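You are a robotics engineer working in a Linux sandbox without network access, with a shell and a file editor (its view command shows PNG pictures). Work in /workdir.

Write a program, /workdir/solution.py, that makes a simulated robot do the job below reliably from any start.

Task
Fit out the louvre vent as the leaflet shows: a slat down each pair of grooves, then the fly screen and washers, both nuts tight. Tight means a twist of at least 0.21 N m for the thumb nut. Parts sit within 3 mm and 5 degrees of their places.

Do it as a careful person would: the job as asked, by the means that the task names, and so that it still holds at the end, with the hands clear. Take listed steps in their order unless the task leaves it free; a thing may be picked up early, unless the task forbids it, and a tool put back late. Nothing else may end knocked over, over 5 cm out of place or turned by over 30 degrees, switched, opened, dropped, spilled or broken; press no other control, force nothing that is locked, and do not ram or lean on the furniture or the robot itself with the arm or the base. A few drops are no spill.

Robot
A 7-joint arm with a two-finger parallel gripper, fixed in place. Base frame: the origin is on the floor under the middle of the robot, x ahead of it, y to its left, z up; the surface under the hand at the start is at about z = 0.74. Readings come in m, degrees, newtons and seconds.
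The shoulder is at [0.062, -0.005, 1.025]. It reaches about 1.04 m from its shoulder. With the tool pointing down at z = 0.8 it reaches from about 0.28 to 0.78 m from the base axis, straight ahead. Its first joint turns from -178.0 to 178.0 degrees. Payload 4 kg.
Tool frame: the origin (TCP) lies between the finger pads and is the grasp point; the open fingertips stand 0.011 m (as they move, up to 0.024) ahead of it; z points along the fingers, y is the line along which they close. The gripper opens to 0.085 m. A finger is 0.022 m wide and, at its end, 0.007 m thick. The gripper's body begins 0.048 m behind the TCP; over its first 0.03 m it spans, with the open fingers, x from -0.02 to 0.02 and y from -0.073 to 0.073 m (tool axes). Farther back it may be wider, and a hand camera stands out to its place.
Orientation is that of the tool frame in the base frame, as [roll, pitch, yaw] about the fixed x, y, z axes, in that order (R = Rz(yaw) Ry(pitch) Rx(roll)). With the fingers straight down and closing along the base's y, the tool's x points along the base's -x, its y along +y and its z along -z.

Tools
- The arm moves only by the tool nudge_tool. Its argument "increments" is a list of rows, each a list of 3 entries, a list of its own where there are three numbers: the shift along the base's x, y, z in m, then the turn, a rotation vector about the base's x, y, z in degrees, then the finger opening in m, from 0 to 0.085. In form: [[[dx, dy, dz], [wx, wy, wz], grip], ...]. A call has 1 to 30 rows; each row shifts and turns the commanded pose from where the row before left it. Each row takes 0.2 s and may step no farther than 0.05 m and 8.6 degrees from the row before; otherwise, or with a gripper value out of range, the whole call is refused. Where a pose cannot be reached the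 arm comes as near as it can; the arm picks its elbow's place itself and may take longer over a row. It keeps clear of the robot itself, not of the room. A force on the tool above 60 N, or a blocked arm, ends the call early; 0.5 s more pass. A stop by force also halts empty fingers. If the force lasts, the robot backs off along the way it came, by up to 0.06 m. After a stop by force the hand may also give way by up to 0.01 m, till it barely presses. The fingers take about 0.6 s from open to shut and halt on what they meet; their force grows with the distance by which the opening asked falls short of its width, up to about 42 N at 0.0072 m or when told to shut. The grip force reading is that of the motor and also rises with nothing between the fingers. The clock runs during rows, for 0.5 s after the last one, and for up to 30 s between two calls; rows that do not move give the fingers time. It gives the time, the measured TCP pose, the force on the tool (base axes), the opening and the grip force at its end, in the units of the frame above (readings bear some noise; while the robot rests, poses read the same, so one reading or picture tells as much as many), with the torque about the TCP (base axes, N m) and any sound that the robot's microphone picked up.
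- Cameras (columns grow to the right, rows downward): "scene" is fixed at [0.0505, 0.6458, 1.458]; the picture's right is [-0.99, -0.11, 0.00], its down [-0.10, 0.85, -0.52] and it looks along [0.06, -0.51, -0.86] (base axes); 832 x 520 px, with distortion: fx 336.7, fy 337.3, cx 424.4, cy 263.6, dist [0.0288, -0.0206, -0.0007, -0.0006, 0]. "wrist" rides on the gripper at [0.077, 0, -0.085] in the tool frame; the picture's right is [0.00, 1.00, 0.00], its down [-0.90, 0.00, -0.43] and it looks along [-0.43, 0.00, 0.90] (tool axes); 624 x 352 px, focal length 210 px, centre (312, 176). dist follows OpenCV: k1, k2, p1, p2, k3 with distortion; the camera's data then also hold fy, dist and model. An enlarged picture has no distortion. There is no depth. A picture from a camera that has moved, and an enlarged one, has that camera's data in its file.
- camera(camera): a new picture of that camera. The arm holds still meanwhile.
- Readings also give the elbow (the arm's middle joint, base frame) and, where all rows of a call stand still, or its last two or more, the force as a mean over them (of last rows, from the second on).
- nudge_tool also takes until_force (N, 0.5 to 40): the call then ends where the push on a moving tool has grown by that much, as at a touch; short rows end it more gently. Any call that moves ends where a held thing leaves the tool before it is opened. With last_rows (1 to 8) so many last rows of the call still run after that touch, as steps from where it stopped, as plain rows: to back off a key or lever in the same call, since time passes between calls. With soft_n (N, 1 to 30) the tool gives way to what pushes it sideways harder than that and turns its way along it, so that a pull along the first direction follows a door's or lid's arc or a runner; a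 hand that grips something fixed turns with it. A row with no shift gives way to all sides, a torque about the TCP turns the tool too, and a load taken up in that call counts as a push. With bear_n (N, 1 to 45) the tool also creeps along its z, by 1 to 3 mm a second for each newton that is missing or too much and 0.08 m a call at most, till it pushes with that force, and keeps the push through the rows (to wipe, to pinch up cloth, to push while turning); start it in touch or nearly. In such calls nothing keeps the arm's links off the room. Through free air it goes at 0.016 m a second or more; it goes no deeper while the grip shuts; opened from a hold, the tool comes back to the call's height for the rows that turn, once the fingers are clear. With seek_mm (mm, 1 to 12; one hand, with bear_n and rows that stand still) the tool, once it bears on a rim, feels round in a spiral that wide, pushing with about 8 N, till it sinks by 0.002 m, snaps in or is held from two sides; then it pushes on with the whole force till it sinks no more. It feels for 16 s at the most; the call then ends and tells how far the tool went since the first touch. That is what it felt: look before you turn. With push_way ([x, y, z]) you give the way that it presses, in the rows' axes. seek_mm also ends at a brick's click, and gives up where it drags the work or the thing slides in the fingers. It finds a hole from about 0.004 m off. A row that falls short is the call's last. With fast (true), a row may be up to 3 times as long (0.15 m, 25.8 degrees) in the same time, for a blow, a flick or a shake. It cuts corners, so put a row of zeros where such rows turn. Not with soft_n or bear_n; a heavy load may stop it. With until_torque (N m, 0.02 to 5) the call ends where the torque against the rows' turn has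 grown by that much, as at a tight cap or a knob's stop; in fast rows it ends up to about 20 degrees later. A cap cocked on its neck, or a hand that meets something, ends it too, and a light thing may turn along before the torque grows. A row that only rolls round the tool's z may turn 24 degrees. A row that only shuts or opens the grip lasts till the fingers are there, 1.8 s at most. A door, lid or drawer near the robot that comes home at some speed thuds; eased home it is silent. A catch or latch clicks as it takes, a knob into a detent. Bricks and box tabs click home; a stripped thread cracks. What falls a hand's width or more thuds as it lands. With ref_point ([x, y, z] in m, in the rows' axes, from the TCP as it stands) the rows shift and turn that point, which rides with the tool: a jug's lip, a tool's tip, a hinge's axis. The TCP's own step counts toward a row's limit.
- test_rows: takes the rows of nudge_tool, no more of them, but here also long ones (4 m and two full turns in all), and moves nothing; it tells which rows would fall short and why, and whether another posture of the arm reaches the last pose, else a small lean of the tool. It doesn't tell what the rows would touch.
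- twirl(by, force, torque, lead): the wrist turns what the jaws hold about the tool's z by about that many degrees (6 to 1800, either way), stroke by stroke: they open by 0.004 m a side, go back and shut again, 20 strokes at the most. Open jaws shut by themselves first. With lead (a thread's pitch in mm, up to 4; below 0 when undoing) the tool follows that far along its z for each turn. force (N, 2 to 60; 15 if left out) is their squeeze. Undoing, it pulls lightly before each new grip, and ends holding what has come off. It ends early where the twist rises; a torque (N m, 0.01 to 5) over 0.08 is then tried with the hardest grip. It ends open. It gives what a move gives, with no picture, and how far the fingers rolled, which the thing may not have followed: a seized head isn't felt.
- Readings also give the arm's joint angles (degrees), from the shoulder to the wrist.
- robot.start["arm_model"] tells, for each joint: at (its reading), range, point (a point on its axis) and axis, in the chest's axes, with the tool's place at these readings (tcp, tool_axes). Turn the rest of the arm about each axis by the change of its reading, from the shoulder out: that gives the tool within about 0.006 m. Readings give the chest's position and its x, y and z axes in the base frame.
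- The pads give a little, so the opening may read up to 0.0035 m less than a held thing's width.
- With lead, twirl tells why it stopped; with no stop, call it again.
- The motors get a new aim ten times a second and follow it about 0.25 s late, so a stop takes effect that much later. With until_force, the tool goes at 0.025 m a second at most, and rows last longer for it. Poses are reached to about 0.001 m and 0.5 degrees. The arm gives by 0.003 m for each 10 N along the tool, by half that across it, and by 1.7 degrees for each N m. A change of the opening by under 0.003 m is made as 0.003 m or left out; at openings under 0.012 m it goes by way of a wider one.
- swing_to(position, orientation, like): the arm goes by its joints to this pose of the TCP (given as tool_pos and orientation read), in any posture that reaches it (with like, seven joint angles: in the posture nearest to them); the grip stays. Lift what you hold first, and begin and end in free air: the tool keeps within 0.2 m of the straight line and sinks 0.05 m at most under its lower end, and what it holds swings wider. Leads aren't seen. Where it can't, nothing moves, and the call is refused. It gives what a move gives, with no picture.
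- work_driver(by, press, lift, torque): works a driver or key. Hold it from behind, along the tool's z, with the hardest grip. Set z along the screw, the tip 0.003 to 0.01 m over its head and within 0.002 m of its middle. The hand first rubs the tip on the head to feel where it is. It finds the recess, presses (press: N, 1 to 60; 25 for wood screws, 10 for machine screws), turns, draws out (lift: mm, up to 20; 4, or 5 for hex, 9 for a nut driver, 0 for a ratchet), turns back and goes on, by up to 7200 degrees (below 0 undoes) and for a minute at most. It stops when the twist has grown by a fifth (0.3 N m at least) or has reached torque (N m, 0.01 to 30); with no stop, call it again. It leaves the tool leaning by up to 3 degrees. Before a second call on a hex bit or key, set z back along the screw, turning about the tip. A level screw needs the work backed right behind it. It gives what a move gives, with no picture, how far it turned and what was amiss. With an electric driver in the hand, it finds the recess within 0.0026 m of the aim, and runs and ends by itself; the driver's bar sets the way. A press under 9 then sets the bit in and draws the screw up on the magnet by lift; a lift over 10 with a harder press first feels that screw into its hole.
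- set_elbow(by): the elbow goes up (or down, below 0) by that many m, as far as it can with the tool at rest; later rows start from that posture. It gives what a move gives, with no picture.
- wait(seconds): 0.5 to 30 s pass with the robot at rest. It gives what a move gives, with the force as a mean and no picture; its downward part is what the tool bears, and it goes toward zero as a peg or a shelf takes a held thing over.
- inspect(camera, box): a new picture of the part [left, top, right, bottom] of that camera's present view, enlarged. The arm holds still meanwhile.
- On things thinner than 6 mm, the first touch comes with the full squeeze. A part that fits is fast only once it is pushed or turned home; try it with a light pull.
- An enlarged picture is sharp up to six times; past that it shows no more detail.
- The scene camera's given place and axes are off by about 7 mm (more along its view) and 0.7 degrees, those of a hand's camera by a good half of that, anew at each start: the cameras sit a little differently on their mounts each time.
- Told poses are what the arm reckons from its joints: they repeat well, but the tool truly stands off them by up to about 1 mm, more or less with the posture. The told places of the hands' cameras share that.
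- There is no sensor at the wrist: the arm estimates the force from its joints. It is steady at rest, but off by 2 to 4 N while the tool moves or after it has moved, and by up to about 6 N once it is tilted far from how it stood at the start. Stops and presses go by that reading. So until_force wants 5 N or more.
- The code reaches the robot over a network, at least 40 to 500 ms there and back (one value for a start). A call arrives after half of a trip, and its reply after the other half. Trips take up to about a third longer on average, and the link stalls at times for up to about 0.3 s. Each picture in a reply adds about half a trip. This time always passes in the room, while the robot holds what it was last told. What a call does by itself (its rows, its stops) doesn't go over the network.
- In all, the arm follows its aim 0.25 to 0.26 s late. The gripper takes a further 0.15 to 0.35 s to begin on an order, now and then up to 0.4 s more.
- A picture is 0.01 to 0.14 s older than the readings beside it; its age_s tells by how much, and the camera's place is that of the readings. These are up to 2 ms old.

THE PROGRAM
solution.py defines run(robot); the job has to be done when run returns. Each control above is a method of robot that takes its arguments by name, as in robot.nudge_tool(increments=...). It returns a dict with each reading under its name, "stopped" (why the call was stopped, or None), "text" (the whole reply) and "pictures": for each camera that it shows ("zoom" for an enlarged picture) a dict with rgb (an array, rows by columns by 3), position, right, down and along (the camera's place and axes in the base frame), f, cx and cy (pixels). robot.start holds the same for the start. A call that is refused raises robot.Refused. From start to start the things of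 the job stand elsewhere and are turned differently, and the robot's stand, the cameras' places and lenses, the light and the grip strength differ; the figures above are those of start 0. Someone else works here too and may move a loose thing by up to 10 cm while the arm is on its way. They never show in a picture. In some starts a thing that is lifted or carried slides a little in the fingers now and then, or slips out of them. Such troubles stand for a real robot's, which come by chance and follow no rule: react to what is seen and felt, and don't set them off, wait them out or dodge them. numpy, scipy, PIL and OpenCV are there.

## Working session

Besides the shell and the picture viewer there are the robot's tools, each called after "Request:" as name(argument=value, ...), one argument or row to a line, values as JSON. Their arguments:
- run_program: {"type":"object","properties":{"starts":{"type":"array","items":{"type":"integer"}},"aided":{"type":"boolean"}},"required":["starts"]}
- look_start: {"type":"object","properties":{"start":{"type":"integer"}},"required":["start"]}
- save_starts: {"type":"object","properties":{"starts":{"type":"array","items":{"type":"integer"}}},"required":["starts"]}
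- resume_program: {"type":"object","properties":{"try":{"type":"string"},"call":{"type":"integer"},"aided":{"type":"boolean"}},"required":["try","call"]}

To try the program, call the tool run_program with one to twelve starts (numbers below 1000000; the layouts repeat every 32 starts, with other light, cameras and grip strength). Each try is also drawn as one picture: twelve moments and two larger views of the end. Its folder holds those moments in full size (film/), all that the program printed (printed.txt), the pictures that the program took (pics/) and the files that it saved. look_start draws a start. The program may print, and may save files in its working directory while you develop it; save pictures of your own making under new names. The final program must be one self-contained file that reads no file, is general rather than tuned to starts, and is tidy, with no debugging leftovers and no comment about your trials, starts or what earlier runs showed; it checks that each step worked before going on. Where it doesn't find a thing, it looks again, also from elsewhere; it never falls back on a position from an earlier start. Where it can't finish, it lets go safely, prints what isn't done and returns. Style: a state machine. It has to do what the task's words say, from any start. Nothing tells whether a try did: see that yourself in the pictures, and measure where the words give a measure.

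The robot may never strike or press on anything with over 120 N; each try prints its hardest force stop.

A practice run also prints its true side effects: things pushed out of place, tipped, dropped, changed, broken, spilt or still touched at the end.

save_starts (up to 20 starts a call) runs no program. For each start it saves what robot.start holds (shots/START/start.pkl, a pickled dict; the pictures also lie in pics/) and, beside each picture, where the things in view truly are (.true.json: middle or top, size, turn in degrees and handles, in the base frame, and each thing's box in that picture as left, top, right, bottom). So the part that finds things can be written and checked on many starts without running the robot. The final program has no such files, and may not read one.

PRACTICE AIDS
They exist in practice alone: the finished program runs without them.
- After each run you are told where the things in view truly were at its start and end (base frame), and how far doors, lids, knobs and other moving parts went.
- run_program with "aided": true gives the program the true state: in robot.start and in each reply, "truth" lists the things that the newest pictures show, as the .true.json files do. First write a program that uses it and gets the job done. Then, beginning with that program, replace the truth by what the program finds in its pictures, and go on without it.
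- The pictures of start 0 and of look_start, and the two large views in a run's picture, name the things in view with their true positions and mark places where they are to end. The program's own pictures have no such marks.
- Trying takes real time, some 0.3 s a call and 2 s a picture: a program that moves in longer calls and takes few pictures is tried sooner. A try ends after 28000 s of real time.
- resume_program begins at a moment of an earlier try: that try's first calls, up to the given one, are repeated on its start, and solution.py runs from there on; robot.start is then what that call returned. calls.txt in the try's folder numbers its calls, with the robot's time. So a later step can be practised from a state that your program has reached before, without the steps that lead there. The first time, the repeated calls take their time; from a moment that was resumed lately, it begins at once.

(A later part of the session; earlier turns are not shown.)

```bash
cd /workdir; ls; wc -l src/*; cat src/60_job.py
```

```text
build.py
collect.py
dropcfg.py
ds.py
e1.py
e2.py
e_a.py
ed.py
ends.pkl
exp_torque.py
geo0.py
held.py
k0_-0.5.npy
k0_0.npy
kin0.py
kin1.py
lay.py
layouts.py
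lg.py
lib0.py
m1.py
m2.py
m3.py
m_scene0.png
m_scene1.png
m_scene2.png
m_scene3.png
m_wrist0.png
m_wrist1.png
m_wrist2.png
m_wrist3.png
mont.py
mounts.pkl
pics
rec.py
replay.py
rings.pkl
runs
shim.py
shots
slides.py
solution.py
src
src_011
src_014
src_015
src_023
src_025
src_027
src_031
start0
stops.py
summ.py
t0.py
t1.py
t10.py
t11.py
t12.py
t13.py
t14.py
t15.py
t16.py
t17.py
t18.py
t19.py
t2.py
t20.py
t21.py
t22.py
t23.py
t24.py
t25.py
t26.py
t27.py
t28.py
t29.py
t3.py
t30.py
t31.py
t32.py
t33.py
t34.py
t35.py
t36.py
t37.py
t38.py
t39.py
t4.py
t40.py
t41.py
t42.py
t5.py
t6.py
t7.py
t8.py
t9.py
v1.png
v2.png
v3.png
   47 src/00_head.py
  134 src/10_arm.py
   35 src/15_hand.py
  207 src/20_see.py
  101 src/25_things.py
   68 src/30_bench.py
   74 src/35_slats.py
  245 src/40_move.py
  199 src/50_plan.py
  811 src/60_job.py
 1921 total
# ---------------------------------------------------------------- the job

LOOK_GAP = 0.02
SAFE_HEIGHT = 0.10                             # over the table; nothing of the kit stands taller
SEARCH_PATTERN = np.array([[0, 0]] + [along_bearing(a)[:2] for a in (0, 180, 60, 240, 120, 300)])
TRIES = 8                                      # setbacks in a row before the job is given up


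def slid(pose):
    """Where a held thing may be, if it has slid down in the fingers."""
    return [pose.shifted(-drop * UP) for drop in (0, 0.003, 0.006, 0.009)]


class Job:
    """The state machine. Each state is a method that returns the next state, or raises a Setback."""

    def __init__(self, robot):
        self.arm = Arm(robot)
        self.bench = self.arm.bench
        self.calibrated = False
        self.vent = self.leaflet = self.rack = self.screen = None
        self.racked, self.strays = {}, {}      # slats that stand in the rack, or have fallen: name -> pose
        self.slats_known = False               # whether none of them may have moved since they were seen
        self.rings = {}                        # washers and nuts that lie about: name -> (kind, pose)
        self.seated = 0                        # slats in their grooves, counted from the near side
        self.screen_on = False
        self.washers_on, self.nuts_on, self.nuts_tight = [False] * 2, [False] * 2, [False] * 2
        self.fitting = None                    # the state that fits the thing in the hand
        self.checking = None                   # the state that checks the thing last let go
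        self.taken_at = None                   # the tool's pose where that thing was picked up
        self.along = 0.0                       # how far along their length slats are set off in the grooves
        self.setbacks = 0

    def undone(self):
        steps = {f"slat {i + 1}": i < self.seated for i in range(SLATS)}
        steps["fly screen"] = self.screen_on
        for i, side in enumerate(("left", "right")):
            steps.update({f"{side} washer": self.washers_on[i], f"{side} nut": self.nuts_on[i],
                          f"tightening the {side} nut": self.nuts_tight[i]})
        return [step for step, done in steps.items() if not done]

    def choose_step(self):
        if self.arm.load:
            return self.fitting
        if self.checking:
            return self.checking
        if self.seated < SLATS:
            return self.choose_slat if self.slats_known else self.find_slats
        if not self.screen_on:
            return self.take_screen if self.screen else self.find_screen
        if not all(self.washers_on + self.nuts_on) and self.nuts_on == self.nuts_tight:
            self.kind = NUT if all(self.washers_on) else WASHER
            return self.take_ring if any(kind is self.kind for kind, _ in self.rings.values()) else self.find_rings
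        return self.finish if all(self.nuts_tight) else self.tighten_nut

    def step_done(self):
        self.setbacks, self.checking = 0, None
        self.set_vent(self.vent)
        return self.choose_step

    def picked_up(self, fitting, lift):
        self.fitting, self.taken_at = fitting, self.arm.pose
        if not self.arm.step(lift, stride=0.015, until_force=20):
            raise Setback("the part did not come up")
        return fitting

    # -- setbacks and the end

    def after_setback(self, trouble):
        print("setback:", trouble)
        note("SETBACK", str(trouble))  #dev
        self.setbacks += 1
        return self.recover if self.setbacks <= TRIES else self.give_up

    def back_off(self):
        arm = self.arm
        if not arm.load and arm.grip < arm.gap - 0.001:
            arm.jaws(min(arm.gap + 0.01, 0.085))
        arm.step(0.03 * (arm.held.R[:, 2] if arm.load else UP))
        arm.step(UP * max(0.0, self.bench.table + SAFE_HEIGHT + 0.06 - arm.pose.p[2]), stride=0.02)

    def put_back(self):
        """Sets down what is held where it was picked up."""
        arm = self.arm
        arm.travel(self.taken_at.shifted(SAFE_HEIGHT * UP), self.taken_at)
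        arm.move(self.taken_at, until_force=8)
        arm.release(arm.gap + 0.008)
        self.back_off()

    def recover(self):
        """Backs off, and forgets where things were: they may have been moved or dropped.
        A part of the screen's kit that keeps failing is put back, to be gripped anew."""
        self.back_off()
        if self.arm.load and self.seated == SLATS and self.setbacks % 2 == 0:
            self.put_back()
        self.slats_known, self.screen, self.rings = False, None, {}
        return self.find_vent if self.calibrated else self.survey

    def give_up(self):
        try:
            self.back_off()
            if self.arm.load:
                self.put_back()
        except (Setback, self.arm.robot.Refused) as trouble:
            print("setback:", trouble)
        print("not done:", ", ".join(self.undone()))

    def finish(self):
        self.back_off()
        self.arm.step(0.08 * UP, stride=0.02)
        self.arm.look()  #dev
        print("done: six slats, the fly screen and both washers are in place, and both nuts are tight")

    # -- finding the vent

    def set_vent(self, pose):
        self.vent = pose
        self.bench.put("vent", pose, VENT_BODY)
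        for groove in range(self.seated):
            self.bench.put(f"slat seated {groove}", in_groove(pose, groove, 1, SLAT_SEATED), SLAT_BODY)
        if self.screen_on:
            self.bench.put("screen", pose.shifted(SCREEN_THICK * UP), SCREEN_BODY)
        for stud in (0, 1):
            if self.washers_on[stud]:
                kind = NUT if self.nuts_on[stud] else WASHER
                self.bench.put(f"stud {stud}", on_stud(pose, stud, kind.rest), kind.body)

    def spot_vent(self, view, near, reach, yaws):
        """The vent's pose, one way round or the other, if its rim shows near a place."""
        for _, pose in search([view], VENT_RIM if self.screen_on else VENT, near, reach, yaws, count=3):
            fit = Fit([view], VENT_RIM, pose, (10, 10, 0.5 if self.calibrated else 10, 0, 0, 4), 10)
            if fit.support > 0.6 and fit.count > (100 if self.calibrated else 140) and abs(fit.pose.p[2] - near[2]) < 0.03:
                return fit.pose
        return None

    def survey(self):
        arm = self.arm
        arm.grip = LOOK_GAP
        arm.step(UP * max(0.0, TABLE_Z + 0.38 - arm.pose.p[2]), stride=0.03)
        for azimuth in (10, -35, 55, -80, 100):
            spot = np.r_[arm.kin.shoulder[:2], TABLE_Z + VENT_HEIGHT] + 0.42 * along_bearing(azimuth)
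            self.overviews = [arm.look_at(spot, 0.42, azimuth + 90)]
            vent = self.spot_vent(self.overviews[0], spot, 0.4, range(-90, 90, 2))
            if vent:
                self.set_vent(Pose.flat(*vent.p, azimuth + wrap(vent.yaw - azimuth, 180)))
                return self.calibrate
        raise Setback("the vent is not to be seen")

    def find_vent(self):
        arm = self.arm
        for distance, turned in ((0.36, 0), (0.42, 60), (0.42, -60)):
            arm.look_at(self.vent.p, distance, self.vent.yaw + turned)
            vent = self.spot_vent(self.look_past_load(), self.vent.p, 0.16, self.vent.yaw + np.arange(-50, 51, 2))
            if vent:
                self.set_vent(vent)
                return self.choose_step
        raise Setback("the vent is not to be seen")

    def find_leaflet(self, views):
        behind = self.vent.out([0.25, 0, -VENT_HEIGHT])
        found = search(views, LEAFLET, behind, 0.2, self.vent.yaw + np.arange(-30, 31, 2), count=3)
        fit = found and best_fit(views, LEAFLET, [pose for _, pose in found], LEVEL, 8)
        if fit and fit.support > 0.5:
            self.leaflet = fit.pose
            self.bench.put("leaflet", fit.pose, LEAFLET_BODY)

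    def calibrate(self):
        """Views of the vent from several sides tell how the camera sits on the hand."""
        arm, views = self.arm, self.overviews
        views.append(arm.look_at(self.vent.out([0.08, 0, 0]), 0.42, self.vent.yaw))
        self.find_leaflet(views[-1:])
        outward = arm.kin.azimuth(self.vent.p)
        for heading, tilt, aside in [(-80, 30, 0), (-80, 5, 0), (-45, -15, 0), (-30, 0, -0.16), (0, -20, 0),
                                     (0, 25, 0), (30, 0, 0.16), (45, -15, 0), (80, 10, 0)]:
            pose = arm.view_from(self.vent.out([0, aside, 0]), 0.28, outward + heading, tilt)
            if arm.can_stand(pose):
                arm.travel(pose)
                views.append(arm.look())
        fit = Fit(views, VENT_RIM, self.vent, (10, 10, 10, 0, 0, 4), 14, arm.mount)
        fit = Fit(views, VENT, self.facing_top(views, fit), (10, 10, 10, 0, 0, 4), 3, fit.mount)
        note("mount", fit.mount, "vent", fit.pose.p, fit.pose.yaw, len(views))  #dev
        if fit.support < 0.8 or len(views) < 5:
            raise Setback("the views of the vent do not agree")
        arm.mount = fit.mount
        arm.find_seat()
        for view in views:
            view.camera = view.told.adjusted(arm.mount)
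        self.bench.table = fit.pose.p[2] - VENT_HEIGHT
        self.set_vent(fit.pose)
        self.find_leaflet(views)
        self.calibrated = True
        return self.step_done

    @staticmethod
    def facing_top(views, fit):
        """Of the vent's two ways round, the one whose grooves fall on the dark lines in its walls."""
        grooves = np.array([in_groove(Pose([0, 0, 0]), groove, side, depth).out([VENT_INNER[1], 0, -SLAT_WIDE])
                            for groove in range(SLATS) for side in (1, -1) for depth in (0.02, 0.03, 0.04)])

        def brightness(vent):
            shades = []
            for view in views:
                view.camera = view.told.adjusted(fit.mount)
                rgb, seen = view.colours(vent.out(grooves))
                facing = (vent.into(view.camera.p)[1] - grooves[:, 1]) * -np.sign(grooves[:, 1]) > 0.08
                shades += list(rgb[seen & facing].mean(1) / view.level)
            note("groove shade", np.mean(shades))  #dev
            return np.mean(shades)

        return min((fit.pose * Pose.flat(0, 0, 0, yaw) for yaw in (0, 180)), key=brightness)

    def look_past_load(self):
        arm = self.arm
        through_mesh = arm.load and arm.load[1] is SCREEN_BOX
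        view = arm.look(blur=1.6 if through_mesh else 0.7)
        for box in SCREEN_BARS if through_mesh else [arm.load[1]] if arm.load else []:
            view.cover(arm.held.out(corners(box, 0.002)))
        return view

    def measure_vent(self, view=None):
        """Measures the vent anew from where the hand is, as the arm's reckoning varies with its posture."""
        view = view or self.look_past_load()
        if self.screen_on:
            view.cover(self.vent.shifted(SCREEN_THICK * UP).out(corners(SCREEN_BOX * [0.97, 0.97, 1])))
        fit = Fit([view], VENT_RIM if self.screen_on else VENT, self.vent, (3, 3, 0.5, 0, 0, 1), 4)
        if fit.support < 0.5 or fit.doubt[:2].max() > 0.8:
            raise Setback("the vent is not where it was")
        self.set_vent(fit.pose)

    def hide_leaflet(self, view):
        """Leaves the leaflet with its pictures out of a search."""
        if self.leaflet:
            points = self.bench.bodies["leaflet"]
            view.cover(points[view.depth(points) > 0.02])
        return view

    def hide_known(self, view):
        view.cover(self.vent.out(corners(VENT_BOX)))
        return self.hide_leaflet(view)

    # -- slats

    def note_slat(self, slats, pose):
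        name = f"slat loose {len(self.racked) + len(self.strays)}"
        slats[name] = pose
        self.bench.put(name, pose, SLAT_BODY)

    def red_patches(self, views):
        return RedPatches([self.hide_leaflet(view) for view in views], self.bench.named("slat"), self.vent)

    def find_slats(self):
        """Looks for slats in the rack and then, if some are missing, all round."""
        arm, bench = self.arm, self.bench
        top = np.r_[self.vent.p[:2], bench.table + SLAT_RACKED]
        middle = self.rack.p if self.rack else RedPatches(list(map(self.hide_known, self.overviews))).densest(top, 0.6)[0]
        top[:2] = middle[:2]
        views = [self.hide_leaflet(view) for view in arm.look_round(top, 0.36)]
        bench.remove("slat loose")
        earlier, self.racked, self.strays = self.racked.values(), {}, {}
        for slat in racked_slats(views, top, earlier):
            self.note_slat(self.racked, slat)
        if len(self.racked) == SLATS:
            self.rack = Pose.flat(*np.mean([slat.p[:2] for slat in self.racked.values()], 0), bench.table, slat.yaw)
            bench.put("rack", self.rack, RACK_BODY)
        for spot in [top, *self.vent.out([[0, 0, 0], [0.05, -0.3, 0], [0.2, 0.45, 0], [0.25, 0.15, 0]])]:
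            while self.seated + len(self.racked) + len(self.strays) < SLATS:
                views = views or [arm.look_at(spot, 0.42)]
                near, amount = self.red_patches(views).densest(np.r_[spot[:2], bench.table + 0.03], 0.3)
                note("red at", near, amount)  #dev
                stray = amount > 0.05 and self.red_patches(arm.look_round(near, 0.3)).stray_slat(near, bench.table)
                if not stray:
                    break
                self.note_slat(self.strays, stray)
            views = None
        note("slats", len(self.racked), len(self.strays))  #dev
        if not (self.racked or self.strays):
            raise Setback("no slat is to be seen")
        self.slats_known = True
        return self.choose_step

    def choose_slat(self):
        """Fallen slats come first: by their faces if a finger gets under them, else by their edges.
        Where one is out of reach, the racked ones, which it may hide, are taken in the same way."""
        arm, unrack = self.arm, self.take_stray if self.strays else self.take_slat
        for plan, state in ((lambda: plan_slat(arm, self.vent, self.seated, self.strays), self.take_stray),
< truncated lines 397-627 >
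... 90 * np.sign(wrap(arm.pose.yaw - self.vent.yaw)))
        above, down = (Pose(home.out(rise * UP) + fingertip(0) * UP, axes) for rise in (self.proud + 0.015, 0))
        arm.jaws(0.0)
        arm.travel(above.shifted(0.03 * UP), down)
        arm.move(above, until_force=10)
        arm.move(down, stride=0.004, until_force=12)
        arm.step(0.05 * UP)
        return self.check_slat

    # -- the screen

    def find_screen(self):
        """Looks for the screen on the table, or aslant where it has fallen."""
        arm = self.arm
        for v in (-0.2, -0.4, 0.0):
            view = self.hide_leaflet(arm.look_at(self.vent.out([0, v, 0]), 0.45))
            found = [pose for height in (-VENT_HEIGHT, -VENT_HEIGHT / 2, 0) for _, pose in search(
                [view], SCREEN, self.vent.out([0, 0, height + SCREEN_THICK]), 0.65, range(-90, 90, 2), count=2)]
            rough = [Fit([view], SCREEN, pose, (20, 20, 20, 10, 10, 6), 20).pose for pose in found]
            fit = rough and best_fit([view], SCREEN, rough, (10, 10, 10, 4, 4, 4), 6)
            if fit and fit.support > 0.55 and fit.count > 200:
                note("screen", fit.pose.p, fit.pose.R[:, 2], fit.support, fit.count)  #dev
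                self.screen = fit.pose
                self.bench.put("screen", fit.pose, SCREEN_BODY)
                return self.choose_step
        raise Setback("the screen is not to be seen")

    def take_screen(self):
        arm = self.arm
        ways = []
        for flip, lean in itertools.product((0, 180), (0, 10, 20)):
            screen = self.screen * Pose.flat(0, 0, 0, flip)
            axes = hand_axes(0, lean)
            grip = Pose([0, 0, 0.002 + 0.011 * abs(axes[2, 0]) - fingertip(0) * axes[2, 2]], axes)
            slack = arm.kin.posture((screen * grip).shifted(0.11 * UP), screen * grip)[1]
            ways.append((min(slack, 25) - 0.5 * lean - 0.02 * abs(wrap(screen.yaw - self.vent.yaw)), screen, grip))
        _, screen, grip = max(ways, key=lambda way: way[0])
        arm.travel((screen * grip).shifted(0.09 * UP), screen * grip)
        arm.jaws(0.04)
        fit = Fit([arm.look()], SCREEN + SCREEN_HOLES, screen, (10, 10, 4, 2, 2, 4), 6)
        if fit.support < 0.55:
            raise Setback("the screen is not where it was")
        take = fit.pose * grip
        arm.move(take.shifted(0.03 * UP))
        if not (arm.move(take, until_force=8) and arm.settle(take, 0.0005)):
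            raise Setback("the fingers met something over the screen")
        fit = Fit([arm.look()], SCREEN + SCREEN_HOLES, fit.pose, (3, 3, 2, 1, 1, 2), 3)
        if fit.support < 0.55:
            raise Setback("the screen is not where it was")
        arm.jaws(0.0)
        if not 0.010 < arm.gap < 0.017:
            raise Setback("the fingers did not close on the handle")
        arm.hold(fit.pose, SCREEN_BOX)
        self.bench.remove("screen")
        self.screen = None
        return self.picked_up(self.fit_screen, 0.11 * UP)

    def screen_in_hand(self):
        arm, outline = self.arm, SCREEN + SCREEN_HOLES
        wide = arm.look()
        fit = best_fit([wide], outline, slid(arm.held), (2, 0.7, 3, 0.5, 3, 0.5), 4)
        views = [wide] + [arm.zoom(fit.pose.out([0, v, 0])) for v in STUD_V]
        fit = Fit(views, outline, fit.pose, (2, 1, 2, 1, 2, 1), 1.5)
        if fit.support < 0.7:
            raise Setback("the screen is not in the hand")
        note("screen moved", (arm.held.inverse() * fit.pose).p * 1e3, rotvec((arm.held.inverse() * fit.pose).R))  #dev
        arm.hold(fit.pose)

    def fit_screen(self):
        arm = self.arm

        def hand(height, off=(0, 0)):
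            return arm.carrying(self.vent * Pose([*off, height + SCREEN_THICK]))

        arm.travel(hand(STUD_HEIGHT + 0.04), hand(0))
        for off in SEARCH_PATTERN * 0.002:
            self.screen_in_hand()
            self.measure_vent()
            arm.move(hand(STUD_HEIGHT + 0.005, off), until_force=10)
            arm.settle(hand(STUD_HEIGHT + 0.005, off))
            arm.move(hand(STUD_HEIGHT - 0.01, off), stride=0.004, until_force=7)
            note("enter", off, (self.vent.inverse() * arm.held).p * 1e3, arm.force)  #dev
            if self.vent.into(arm.held.p)[2] - SCREEN_THICK < STUD_HEIGHT - 0.007:
                break
            arm.move(hand(STUD_HEIGHT + 0.03, off))
        else:
            raise Setback("the screen does not go over the studs")
        arm.move(hand(-0.001, off), until_force=8)
        note("down", (self.vent.inverse() * arm.held).p * 1e3, arm.force)  #dev
        arm.release(0.03)
        arm.step(0.08 * UP)
        return self.check_screen

    def check_screen(self):
        """The screen can only lie flat on the vent if the studs have gone through its holes."""
        place = self.vent.shifted(SCREEN_THICK * UP)
        fit = Fit([self.arm.look()], SCREEN, place, (0.5, 1, 4, 2, 2, 0.5), 4)
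        edges = corners(SCREEN_BOX)
        if fit.support < 0.6 or abs(fit.pose.out(edges) - place.out(edges))[:, 2].max() > 0.003:
            raise Setback("the screen does not lie flat on the vent")
        self.screen_on = True
        return self.step_done

    # -- washers and nuts

    def spot_rings(self, view, spot, reach, sink):
        """Notes the washers and nuts that lie at the height of a spot, to `sink` mm, and within reach of it."""
        known = [on_stud(self.vent, stud, 0) for stud in (0, 1) if self.washers_on[stud]]
        for kind, outline, cell in ((NUT, NUT.disc, 0.002), (WASHER, WASHER_TOP, 0.0015), (WASHER, WASHER.disc, 0.002)):
            for score, pose in search([view], outline, spot + kind.height * UP, reach, cell=cell, count=4):
                others = known + [ring for _, ring in self.rings.values()]
                if score > 0.47 and all(np.linalg.norm((pose.p - other.p)[:2]) > 0.02 for other in others):
                    ring = kind.resting(self.arm.zoom(pose.p), pose.p, spot[2], sink)
                    if ring:
                        name = f"ring {len(self.rings)}"
                        self.rings[name] = (kind, ring)
                        self.bench.put(name, ring, kind.body)

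    def find_rings(self):
        """Looks over the table and then, for one that may have fallen there, over the screen."""
        arm = self.arm
        missing = self.washers_on.count(False) + self.nuts_on.count(False)
        self.rings = {}
        self.bench.remove("ring")
        for u, v in [(0.17, -0.08), (0.15, -0.33), (-0.02, -0.3), (0.17, 0.15), (0.3, -0.35), (0, 0.3), (-0.1, -0.5)]:
            if len(self.rings) < missing:
                spot = self.vent.out([u, v, -VENT_HEIGHT])
                self.spot_rings(self.hide_known(arm.look_at(spot, 0.36)), spot, 0.25, 0)
        if len(self.rings) < missing:
            arm.look_at(self.vent.p, 0.28, self.vent.yaw)
            for spot in self.vent.out([[u, 0, SCREEN_THICK / 2] for u in (-0.08, 0, 0.08)]):
                view = arm.zoom(spot, 2.7)
                high, low = (cv2.morphologyEx(view.rgb, way, np.ones((9, 9))) for way in (cv2.MORPH_CLOSE, cv2.MORPH_OPEN))
                view.rgb = high + 5 * (high - low)     # the mesh turns bright, and what is smooth stays as it is
                self.spot_rings(view, spot, 0.15, 3)
        if not any(kind is self.kind for kind, _ in self.rings.values()):
            raise Setback(f"no {self.kind.name} is to be seen")
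        return self.choose_step

    def next_ring(self):
        rings = [(name, ring) for name, (kind, ring) in self.rings.items() if kind is self.kind]
        return min(rings, key=lambda named: named[1].R[2, 2] < 0.9)

    def right_ring(self):
        """Turns a ring that stands on its rim or lies upside down, and lets it settle."""
        arm, kind = self.arm, self.kind
        name, ring = self.next_ring()
        take, self.put = plan_righting(arm, self.vent, kind, name, ring)
        arm.jaws(kind.opening)
        arm.travel(take.shifted(0.06 * UP), take)
        if not (arm.move(take, stride=0.006, until_force=10) and arm.settle(take, 0.0006)):
            raise Setback(f"the fingers met something over the {kind.name}")
        self.grip_ring(name, ring)
        return self.picked_up(self.set_ring_down, 0.05 * UP)

    def set_ring_down(self):
        arm = self.arm
        arm.travel(self.put.shifted(0.05 * UP), self.put)
        arm.move(self.put, until_force=10)
        arm.release(self.kind.opening)
        return self.after_setback(f"the {self.kind.name} had toppled, and has been turned")

    def grip_ring(self, name, ring):
        arm, kind = self.arm, self.kind
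        arm.jaws(kind.squeeze)
        note("gripped", arm.gap)  #dev
        if abs(arm.gap - 2 * kind.radius) > 0.0035:
            raise Setback(f"the fingers did not close on the {kind.name}")
        arm.hold(ring, kind.box)
        self.bench.remove(name)
        del self.rings[name]

    def take_ring(self):
        arm, kind = self.arm, self.kind
        self.stud = (self.nuts_on if kind is NUT else self.washers_on).index(False)
        name, ring = self.next_ring()
        if ring.R[2, 2] < 0.9:
            return self.right_ring
        ring, grip, self.heading = plan_ring(arm, self.vent, kind, name, ring, self.stud)
        note("plan", kind.name, ring.yaw, grip.p, self.heading)  #dev
        arm.travel((ring * grip).shifted(0.09 * UP), ring * grip)
        arm.jaws(kind.opening)
        for rise, reach in ((0.02, 6), (0, 3), (None, 3)):
            view, on_table = arm.zoom(ring.p, 5), ring.p[2] < self.vent.p[2]
            fit = Fit([self.hide_known(view) if on_table else view], kind.outline, ring,
                      (4, 4, 0.5 if on_table else 2, 0, 0, kind.pitch // 10), reach)
            if fit.in_sight > 25:              # else the vent hides it from here
                if fit.support < 0.6:
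                    raise Setback(f"the {kind.name} is not where it was")
                ring = fit.pose
            if rise is not None and not arm.move((ring * grip).shifted(rise * UP), until_force=8):
                raise Setback(f"the fingers met something over the {kind.name}")
            if rise == 0:
                arm.settle(ring * grip, 0.0005)
        self.grip_ring(name, ring)
        return self.picked_up(self.fit_ring, 0.09 * UP)

    def ring_in_hand(self):
        arm, kind = self.arm, self.kind
        fit = best_fit([arm.zoom(arm.held.p, 5)], kind.outline, slid(arm.held), (1, 1, 2, 0, 4, kind.pitch // 10), 2)
        if fit.support < 0.6:
            raise Setback(f"the {kind.name} does not show in the hand")
        note("ring moved", (arm.held.inverse() * fit.pose).p * 1e3, rotvec((arm.held.inverse() * fit.pose).R), fit.support)  #dev
        arm.hold(fit.pose)

    def measure_stud(self, stud):
        self.measure_vent()
        tip = on_stud(self.vent, stud, STUD_HEIGHT)
        fit = Fit([self.arm.zoom(tip.p)], STUD_TIP, tip, (1.5, 1.5, 0, 0, 0, 0), 1.2)
        if fit.support > 0.7 and fit.count > 30:
            self.set_vent(self.vent.shifted(fit.pose.p - tip.p))

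    def fit_ring(self):
        arm, kind, stud = self.arm, self.kind, self.stud
        tip = STUD_HEIGHT + kind.height

        def hand(height, off=(0, 0)):
            return arm.carrying(on_stud(self.vent, stud, height, self.heading) * Pose([*off, 0]))

        arm.travel(hand(tip + 0.035), hand(kind.rest))
        for off in SEARCH_PATTERN * 0.0012:
            self.ring_in_hand()
            self.measure_stud(stud)
            arm.move(hand(tip + 0.003, off), until_force=10)
            arm.settle(hand(tip + 0.003, off), point=arm.load[0].p)
            arm.move(hand(tip - 0.007, off), stride=0.003, until_force=6)
            note("enter", off, (on_stud(self.vent, stud, tip, self.heading).inverse() * arm.held).p * 1e3, arm.force)  #dev
            if self.vent.into(arm.held.p)[2] < tip - 0.005:
                break
            arm.move(hand(tip + 0.035, off))
        else:
            raise Setback(f"the {kind.name} does not go onto its stud")
        arm.move(hand(kind.rest, off), until_force=6)
        note("down", (on_stud(self.vent, stud, kind.rest, self.heading).inverse() * arm.held).p * 1e3, arm.force)  #dev
        self.placed = arm.held
        arm.release(kind.opening)
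        arm.step(0.04 * UP)
        return self.check_ring

    def ring_height(self, kind, stud, expected):
        """How high over the vent the top of a ring is that sits on a stud, or None if it does not."""
        place = on_stud(self.vent, stud, expected, self.arm.pose.yaw)
        starts = [pose.shifted(rise * UP) for pose in kind.turns(place) for rise in (0, 0.004, -0.004)]
        fit = best_fit([self.arm.zoom(place.p)], kind.outline, starts, (0.7, 0.7, 4, 0, 2, kind.pitch // 10 * 3), 3)
        note("ring height", kind.name, place.into(fit.pose.p) * 1e3, fit.support)  #dev
        on_axis = fit.support > 0.6 and np.linalg.norm(place.into(fit.pose.p)[:2]) < 0.003
        return self.vent.into(fit.pose.p)[2] if on_axis else None

    def check_ring(self):
        kind = self.kind
        height = self.ring_height(kind, self.stud, kind.rest)
        if height is None:
            raise Setback(f"the {kind.name} is not on its stud")
        (self.nuts_on if kind is NUT else self.washers_on)[self.stud] = True
        self.nut_height = height
        return self.step_done

    def tighten_nut(self):
        arm = self.arm
        stud = next(i for i in (0, 1) if self.nuts_on[i] and not self.nuts_tight[i])

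        def hand(height):
            return on_stud(self.vent, stud, height, self.vent.yaw - 90 * np.sign(STUD_V[stud])) * ring_grip(NUT, 0)

        arm.travel(hand(NUT.rest + 0.045), hand(NUT_HOME))
        arm.jaws(NUT.opening)
        if not (arm.move(hand(self.nut_height), until_force=8) and arm.settle(hand(self.nut_height))):
            raise Setback("the fingers met something over the nut")
        for _ in range(5):
            arm.read(arm.robot.twirl(by=1800, lead=1.0, torque=NUT_TORQUE))
            note("twirl", hand(NUT_HOME).into(arm.pose.p) * 1e3)  #dev
            if arm.stopped:
                break
        tight = "torque asked" in (arm.stopped or "")
        for _ in range(2 if tight else 0):
            arm.read(arm.robot.twirl(by=30, lead=1.0, torque=NUT_SPARE))
        arm.jaws(NUT.opening)
        arm.step(0.04 * UP)
        self.nut_height = self.ring_height(NUT, stud, NUT_HOME + 0.001)
        self.nuts_on[stud] = self.nut_height is not None
        if not (self.nuts_on[stud] and tight and self.nut_height < NUT_HOME + 0.002):
            raise Setback("the nut is not yet down and tight")
        self.nuts_tight[stud] = True
        return self.step_done


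def run(robot):
    job = Job(robot)
    state = job.survey
    while state:
        note("STATE", state.__name__)  #dev
        try:
            state = state()
        except (Setback, robot.Refused) as trouble:
            state = job.after_setback(trouble)
            state = dev_hook(job, state, trouble)  #dev
```

```bash
cd /workdir; sed -n 255,500p src/60_job.py
```

```text
        middle = self.rack.p if self.rack else RedPatches(list(map(self.hide_known, self.overviews))).densest(top, 0.6)[0]
        top[:2] = middle[:2]
        views = [self.hide_leaflet(view) for view in arm.look_round(top, 0.36)]
        bench.remove("slat loose")
        earlier, self.racked, self.strays = self.racked.values(), {}, {}
        for slat in racked_slats(views, top, earlier):
            self.note_slat(self.racked, slat)
        if len(self.racked) == SLATS:
            self.rack = Pose.flat(*np.mean([slat.p[:2] for slat in self.racked.values()], 0), bench.table, slat.yaw)
            bench.put("rack", self.rack, RACK_BODY)
        for spot in [top, *self.vent.out([[0, 0, 0], [0.05, -0.3, 0], [0.2, 0.45, 0], [0.25, 0.15, 0]])]:
            while self.seated + len(self.racked) + len(self.strays) < SLATS:
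                views = views or [arm.look_at(spot, 0.42)]
                near, amount = self.red_patches(views).densest(np.r_[spot[:2], bench.table + 0.03], 0.3)
                note("red at", near, amount)  #dev
                stray = amount > 0.05 and self.red_patches(arm.look_round(near, 0.3)).stray_slat(near, bench.table)
                if not stray:
                    break
                self.note_slat(self.strays, stray)
            views = None
        note("slats", len(self.racked), len(self.strays))  #dev
        if not (self.racked or self.strays):
            raise Setback("no slat is to be seen")
        self.slats_known = True
        return self.choose_step

    def choose_slat(self):
        """Fallen slats come first: by their faces if a finger gets under them, else by their edges.
        Where one is out of reach, the racked ones, which it may hide, are taken in the same way."""
        arm, unrack = self.arm, self.take_stray if self.strays else self.take_slat
        for plan, state in ((lambda: plan_slat(arm, self.vent, self.seated, self.strays), self.take_stray),
                            (lambda: plan_edge_grip(arm, self.vent, self.strays), self.take_by_edges),
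                            (lambda: plan_slat(arm, self.vent, self.seated, self.racked), unrack)):
            self.plan = plan()
            if self.plan:
                note("plan", self.seated, self.plan.name, self.plan.dev)  #dev
                return state
        raise Setback("no slat can be brought to its grooves")

    def slat_taken(self, fitting, lift):
        self.bench.remove(self.plan.name)
        for slats in (self.racked, self.strays):
            slats.pop(self.plan.name, None)
        self.slats_known = bool(self.racked) and not self.strays
        self.along, self.squarings = self.along / 2, 0
        return self.picked_up(fitting, lift)

    def take_by_edges(self):
        arm, plan = self.arm, self.plan
        above, take = (plan.face * Pose(back * UP) * plan.grip for back in (0.06, 0))
        arm.jaws(SLAT_SPAN)
        arm.travel(above, take)
        if not (arm.move(take, stride=0.006, until_force=10) and arm.settle(take, 0.0004)):
            raise Setback("the fingers met something over the fallen slat")
        arm.jaws(0.0)
        if abs(arm.gap - SLAT_WIDE) > 0.004:
            raise Setback("the fingers did not close on the fallen slat")
        arm.hold(arm.pose * plan.grip.inverse(), SLAT_FACE_BOX)
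        return self.slat_taken(self.lay_out_slat, SLAT_LIFT * UP)

    def lay_out_slat(self):
        arm = self.arm

        def hand(height):
            return arm.carrying(laid_out(self.vent, self.plan.heading).shifted(height * UP))

        arm.travel(hand(0.05), hand(0))
        arm.move(hand(0.02), until_force=10)
        arm.move(hand(0), stride=0.003, until_force=10)
        arm.release(SLAT_SPAN)
        arm.step(0.05 * UP)
        self.strays[self.plan.name] = laid_out(self.vent, self.plan.heading) * SLAT_FACE.inverse()
        self.bench.put(self.plan.name, self.strays[self.plan.name], SLAT_BODY)
        self.slats_known = len(self.strays) == 1
        return self.choose_step

    def take_stray(self):
        """The jaws go over the upper edge of a slat that leans or lies, and right it as they shut and rise."""
        arm, plan = self.arm, self.plan
        above, take = (plan.slat * plan.seat * Pose(back * UP) * plan.grip for back in (0.06, 0))
        arm.jaws(plan.opening)
        arm.travel(above, take)
        if not (arm.move(take, stride=0.006, until_force=10) and arm.settle(take, 0.0006)):
            raise Setback("the fingers met something over the fallen slat")
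        arm.jaws(0.0)
        note("scoop", arm.gap, arm.force)  #dev
        rise = SLAT_WIDE * max(0.0, (plan.slat * plan.seat).R[2, 2] - plan.slat.R[2, 2])
        arm.step(rise * UP, stride=0.002)
        note("scoop", arm.gap, arm.force)  #dev
        self.grip_slat()
        arm.hold(arm.pose * plan.grip.inverse(), SLAT_BOX)
        self.held_true = False
        return self.slat_taken(self.carry_slat, SLAT_LIFT * UP)

    def take_slat(self):
        arm, plan = self.arm, self.plan
        grip = plan.seat * plan.grip
        over = (plan.slat * grip).shifted(0.05 * UP)
        ahead = SLAT_HALF - grip.out(CAMERA.p)[0] - 0.17 * max(0.0, plan.grip.R[0, 2] - 0.55)
        places = [over.shifted(share * ahead * plan.slat.R[:, 0]) for share in (1, 0.6, 0.3, 0)]
        arm.travel(next(pose for pose in places if pose is places[-1] or arm.kin.posture(pose, over)[1] > 6), over)
        arm.jaws(plan.opening)
        wide = arm.look()
        found = search([wide], SLAT, plan.slat.p, 0.02, plan.slat.yaw + np.arange(-3, 3.1, 0.5), 0.0015)
        fit = found and Fit([wide], SLAT, found[0][1], LEVEL, 2.5)
        if not fit or fit.support < 0.7:
            raise Setback("the slat is not where it was")
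        views = [wide, arm.zoom(fit.pose.out(SLAT_END))]
        fit = Fit(views, SLAT, fit.pose, LEVEL, 2)
        if fit.support < 0.7 or fit.doubt[0] > 0.2:
            raise Setback("the slat is not where it was")
        slat, take = fit.pose, fit.pose * grip
        arm.move(take.shifted(0.03 * UP), stride=0.02)
        if not (arm.move(take, until_force=8) and arm.settle(take, 0.0005)):
            raise Setback("the fingers met something over the slat")
        last = [arm.look(), arm.zoom(slat.out(SLAT_END))]
        if Fit(last, SLAT, slat, (1, 1, 0, 0, 0, 0.5), 2).support < 0.7:
            raise Setback("the slat is not where it was")
        slat = Fit(views + last, SLAT, slat, (2, 2, 0.7, 0, 0, 1), 1.5).pose
        self.grip_slat()
        self.hold_slat(slat, 6)
        return self.slat_taken(self.carry_slat, SLAT_LIFT * arm.held.R[:, 2])

    def grip_slat(self):
        self.arm.jaws(0.0)
        if not 0.003 < self.arm.gap < 0.009:
            raise Setback("the fingers did not close on the slat")

    def hold_slat(self, slat, *zooms):
        """Notes how a slat of known height lies in the fingers. Its end shows how far out it reaches."""
        arm = self.arm
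        held = arm.pose.inverse() * slat
        along = unit(held.R[:, 0] * [1, 0, 1])
        arm.load = (Pose(held.p * [1, 0, 1], np.c_[along, [0, -1, 0], np.cross(along, [0, -1, 0])]), SLAT_BOX)
        for times in zooms:
            self.end = self.slat_end(times)
            arm.hold(arm.held * Pose([self.end or 0.0, 0, 0]))
        self.held_true = True

    def slat_end(self, times=6):
        """How much farther out than reckoned the held slat's end shows, as it does when it rises."""
        arm = self.arm
        view = arm.zoom(arm.held.out(SLAT_END), times)
        line = grid((-0.04, -0.001, 0), (0.04, 0.001, 0), 0.0003)
        line = line[np.argsort(line[:, 0])]
        rgb, seen = view.colours(arm.held.out(line + [SLAT_HALF, 0, 0]))
        end = line[np.argmax(np.cumsum(seen * np.clip(redness(rgb) - 0.2, -0.1, 0.1))), 0]     # where the red stops
        fit = Fit([view], SLAT, arm.held * Pose([end, 0, 0]), (2, 1, 0, 0, 0, 0), 1)
        return arm.held.into(fit.pose.p)[0] if fit.doubt[0] < 0.6 / times and fit.support > 0.6 else None

    def carry_slat(self):
        arm, plan = self.arm, self.plan
        arm.travel(*map(arm.carrying, way_into_groove(self.vent, plan.groove, plan.side)))
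        self.measure_vent()
        self.end = self.slat_end()
        note("slat shift", self.end and self.end * 1e3)  #dev
        steady = self.held_true and self.end is not None and abs(self.end) < SLAT_STIRRED
        return self.insert_slat if steady else self.square_slat

    def insert_slat(self):
        arm, plan = self.arm, self.plan

        def hand(depth):
            return arm.carrying(in_groove(self.vent, plan.groove, plan.side, depth, self.along))

        arm.move(hand(-0.012), until_force=10)
        self.measure_vent()
        arm.move(hand(-0.005), until_force=10)
        arm.settle(hand(-0.005), point=arm.load[0].out([0, 0, -SLAT_WIDE]))
        deepest = max(0.02, release_depth(self.bench, in_groove(self.vent, plan.groove, plan.side, 0), arm.load[0].inverse()))
        for depth, enough, stirred in ((0.006, 0.0048, SLAT_STIRRED), (deepest, 0.7 * deepest, 2 * SLAT_STIRRED)):
            arm.move(hand(depth), until_force=12)
            reached = -in_groove(self.vent, plan.groove, plan.side, 0).into(arm.held.p)[2]
            tipped = np.radians(rotvec(hand(depth).R.T @ arm.pose.R)[1]) * SLAT_HALF
            end = self.slat_end()
            note("enter", self.along * 1e3, depth, "at", reached * 1e3, "rise", end and (end - self.end) * 1e3, "tip", tipped * 1e3, arm.force)  #dev
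            if end is None or abs(end - self.end) > stirred or reached < enough:
                if end is not None:            # the end that lands on the vent's face tips up
                    self.along = np.clip(self.along - 0.0007 * np.sign(2 * (end - self.end) + tipped), -0.002, 0.002)
                self.held_true = False
                arm.move(hand(-0.035))
                return self.square_slat
        away = hand(-0.012)
        arm.release(SLAT_RELEASE)
        self.checking, self.pressed = self.check_slat, False
        arm.move(away)
        arm.step(0.03 * UP)
        return self.check_slat

    def square_slat(self):
        """A slat that has shifted in the fingers is stood on an end of the vent's face. Pressing it there
        levels it and tells how it is held; if it has slid far, the jaws take a new bite."""
        arm, plan = self.arm, self.plan
        self.squarings += 1
        if self.squarings % 8 == 0:
            raise Setback("the slat does not enter its grooves")

        def hand(foot, height):
            return arm.carrying(foot.shifted(height * UP))

        foot = max((standing(self.vent, u, plan.side) for u in (-SLAT_STAND, SLAT_STAND)),
                   key=lambda foot: min(10, arm.kin.posture(arm.pose, hand(foot, 0.05), hand(foot, 0))[1])
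                   - 20 * np.linalg.norm(foot.p - arm.held.p))
        arm.travel(hand(foot, 0.05), hand(foot, 0))
        free = arm.force
        arm.move(hand(foot, 0.003), until_force=12)
        note("touch", foot.into(arm.held.p) * 1e3, arm.force)  #dev
        self.level_slat(foot, free)
        slat = arm.held
        if self.end is None and plan.grip.p[0] < 0.025:
            plan.grip = plan.grip.shifted([0.008, 0, 0])       # nearer to its end, to bring that into the picture
        if self.end is None or abs(slat.into(arm.pose.p)[2] - plan.grip.p[2]) > SLAT_SLIDE:
            arm.release(SLAT_RELEASE)
            arm.step(0.005 * UP)                               # takes back the push
            arm.move((slat * plan.grip).shifted(0.001 * UP), stride=0.004, until_force=10)
            self.grip_slat()
            arm.hold(slat, SLAT_BOX)
            self.level_slat(foot, free)
        arm.step(0.05 * UP)
        return self.carry_slat

    def level_slat(self, foot, free):
        """Presses the held slat on the vent's face; `free` is the force that was read in the air."""
        arm, across = self.arm, self.vent.R[:, 0]
        arm.bear_down(SLAT_PRESS)
        note("press", foot.into(arm.held.p) * 1e3, rotvec(foot.R.T @ arm.held.R), arm.force)  #dev
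        if (arm.force - free)[2] < 0.5 * SLAT_PRESS:
            raise Setback("the slat does not come to rest on the vent")
        self.hold_slat(foot.shifted(-across * arm.pose.into(foot.p)[1] / (across @ arm.pose.R[:, 1])), 2, 6)
        note("squared", (arm.held.into(arm.pose.p) - self.plan.grip.p) * 1e3, rotvec((arm.load[0] * self.plan.grip).R))  #dev

    def check_slat(self):
        """Sees whether the slat has slid home."""
        arm = self.arm
        heading = self.vent.yaw + 90 * np.sign(wrap(arm.pose.yaw - self.vent.yaw))
        self.measure_vent(arm.look_at(self.vent.out([0.05, 0, 0]), 0.3, heading))
        self.proud = self.slat_height(arm.zoom(self.vent.out([GROOVE_U[self.seated], 0, 0]), 1.8), self.seated)
        note("height", self.seated, self.proud and self.proud * 1e3)  #dev
        if self.proud is not None and self.proud < 0.0025:
            self.seated += 1
            return self.step_done
        if self.proud is not None and not self.pressed:
            return self.press_slat
        self.checking = None
        raise Setback("the slat is not down its grooves")
```

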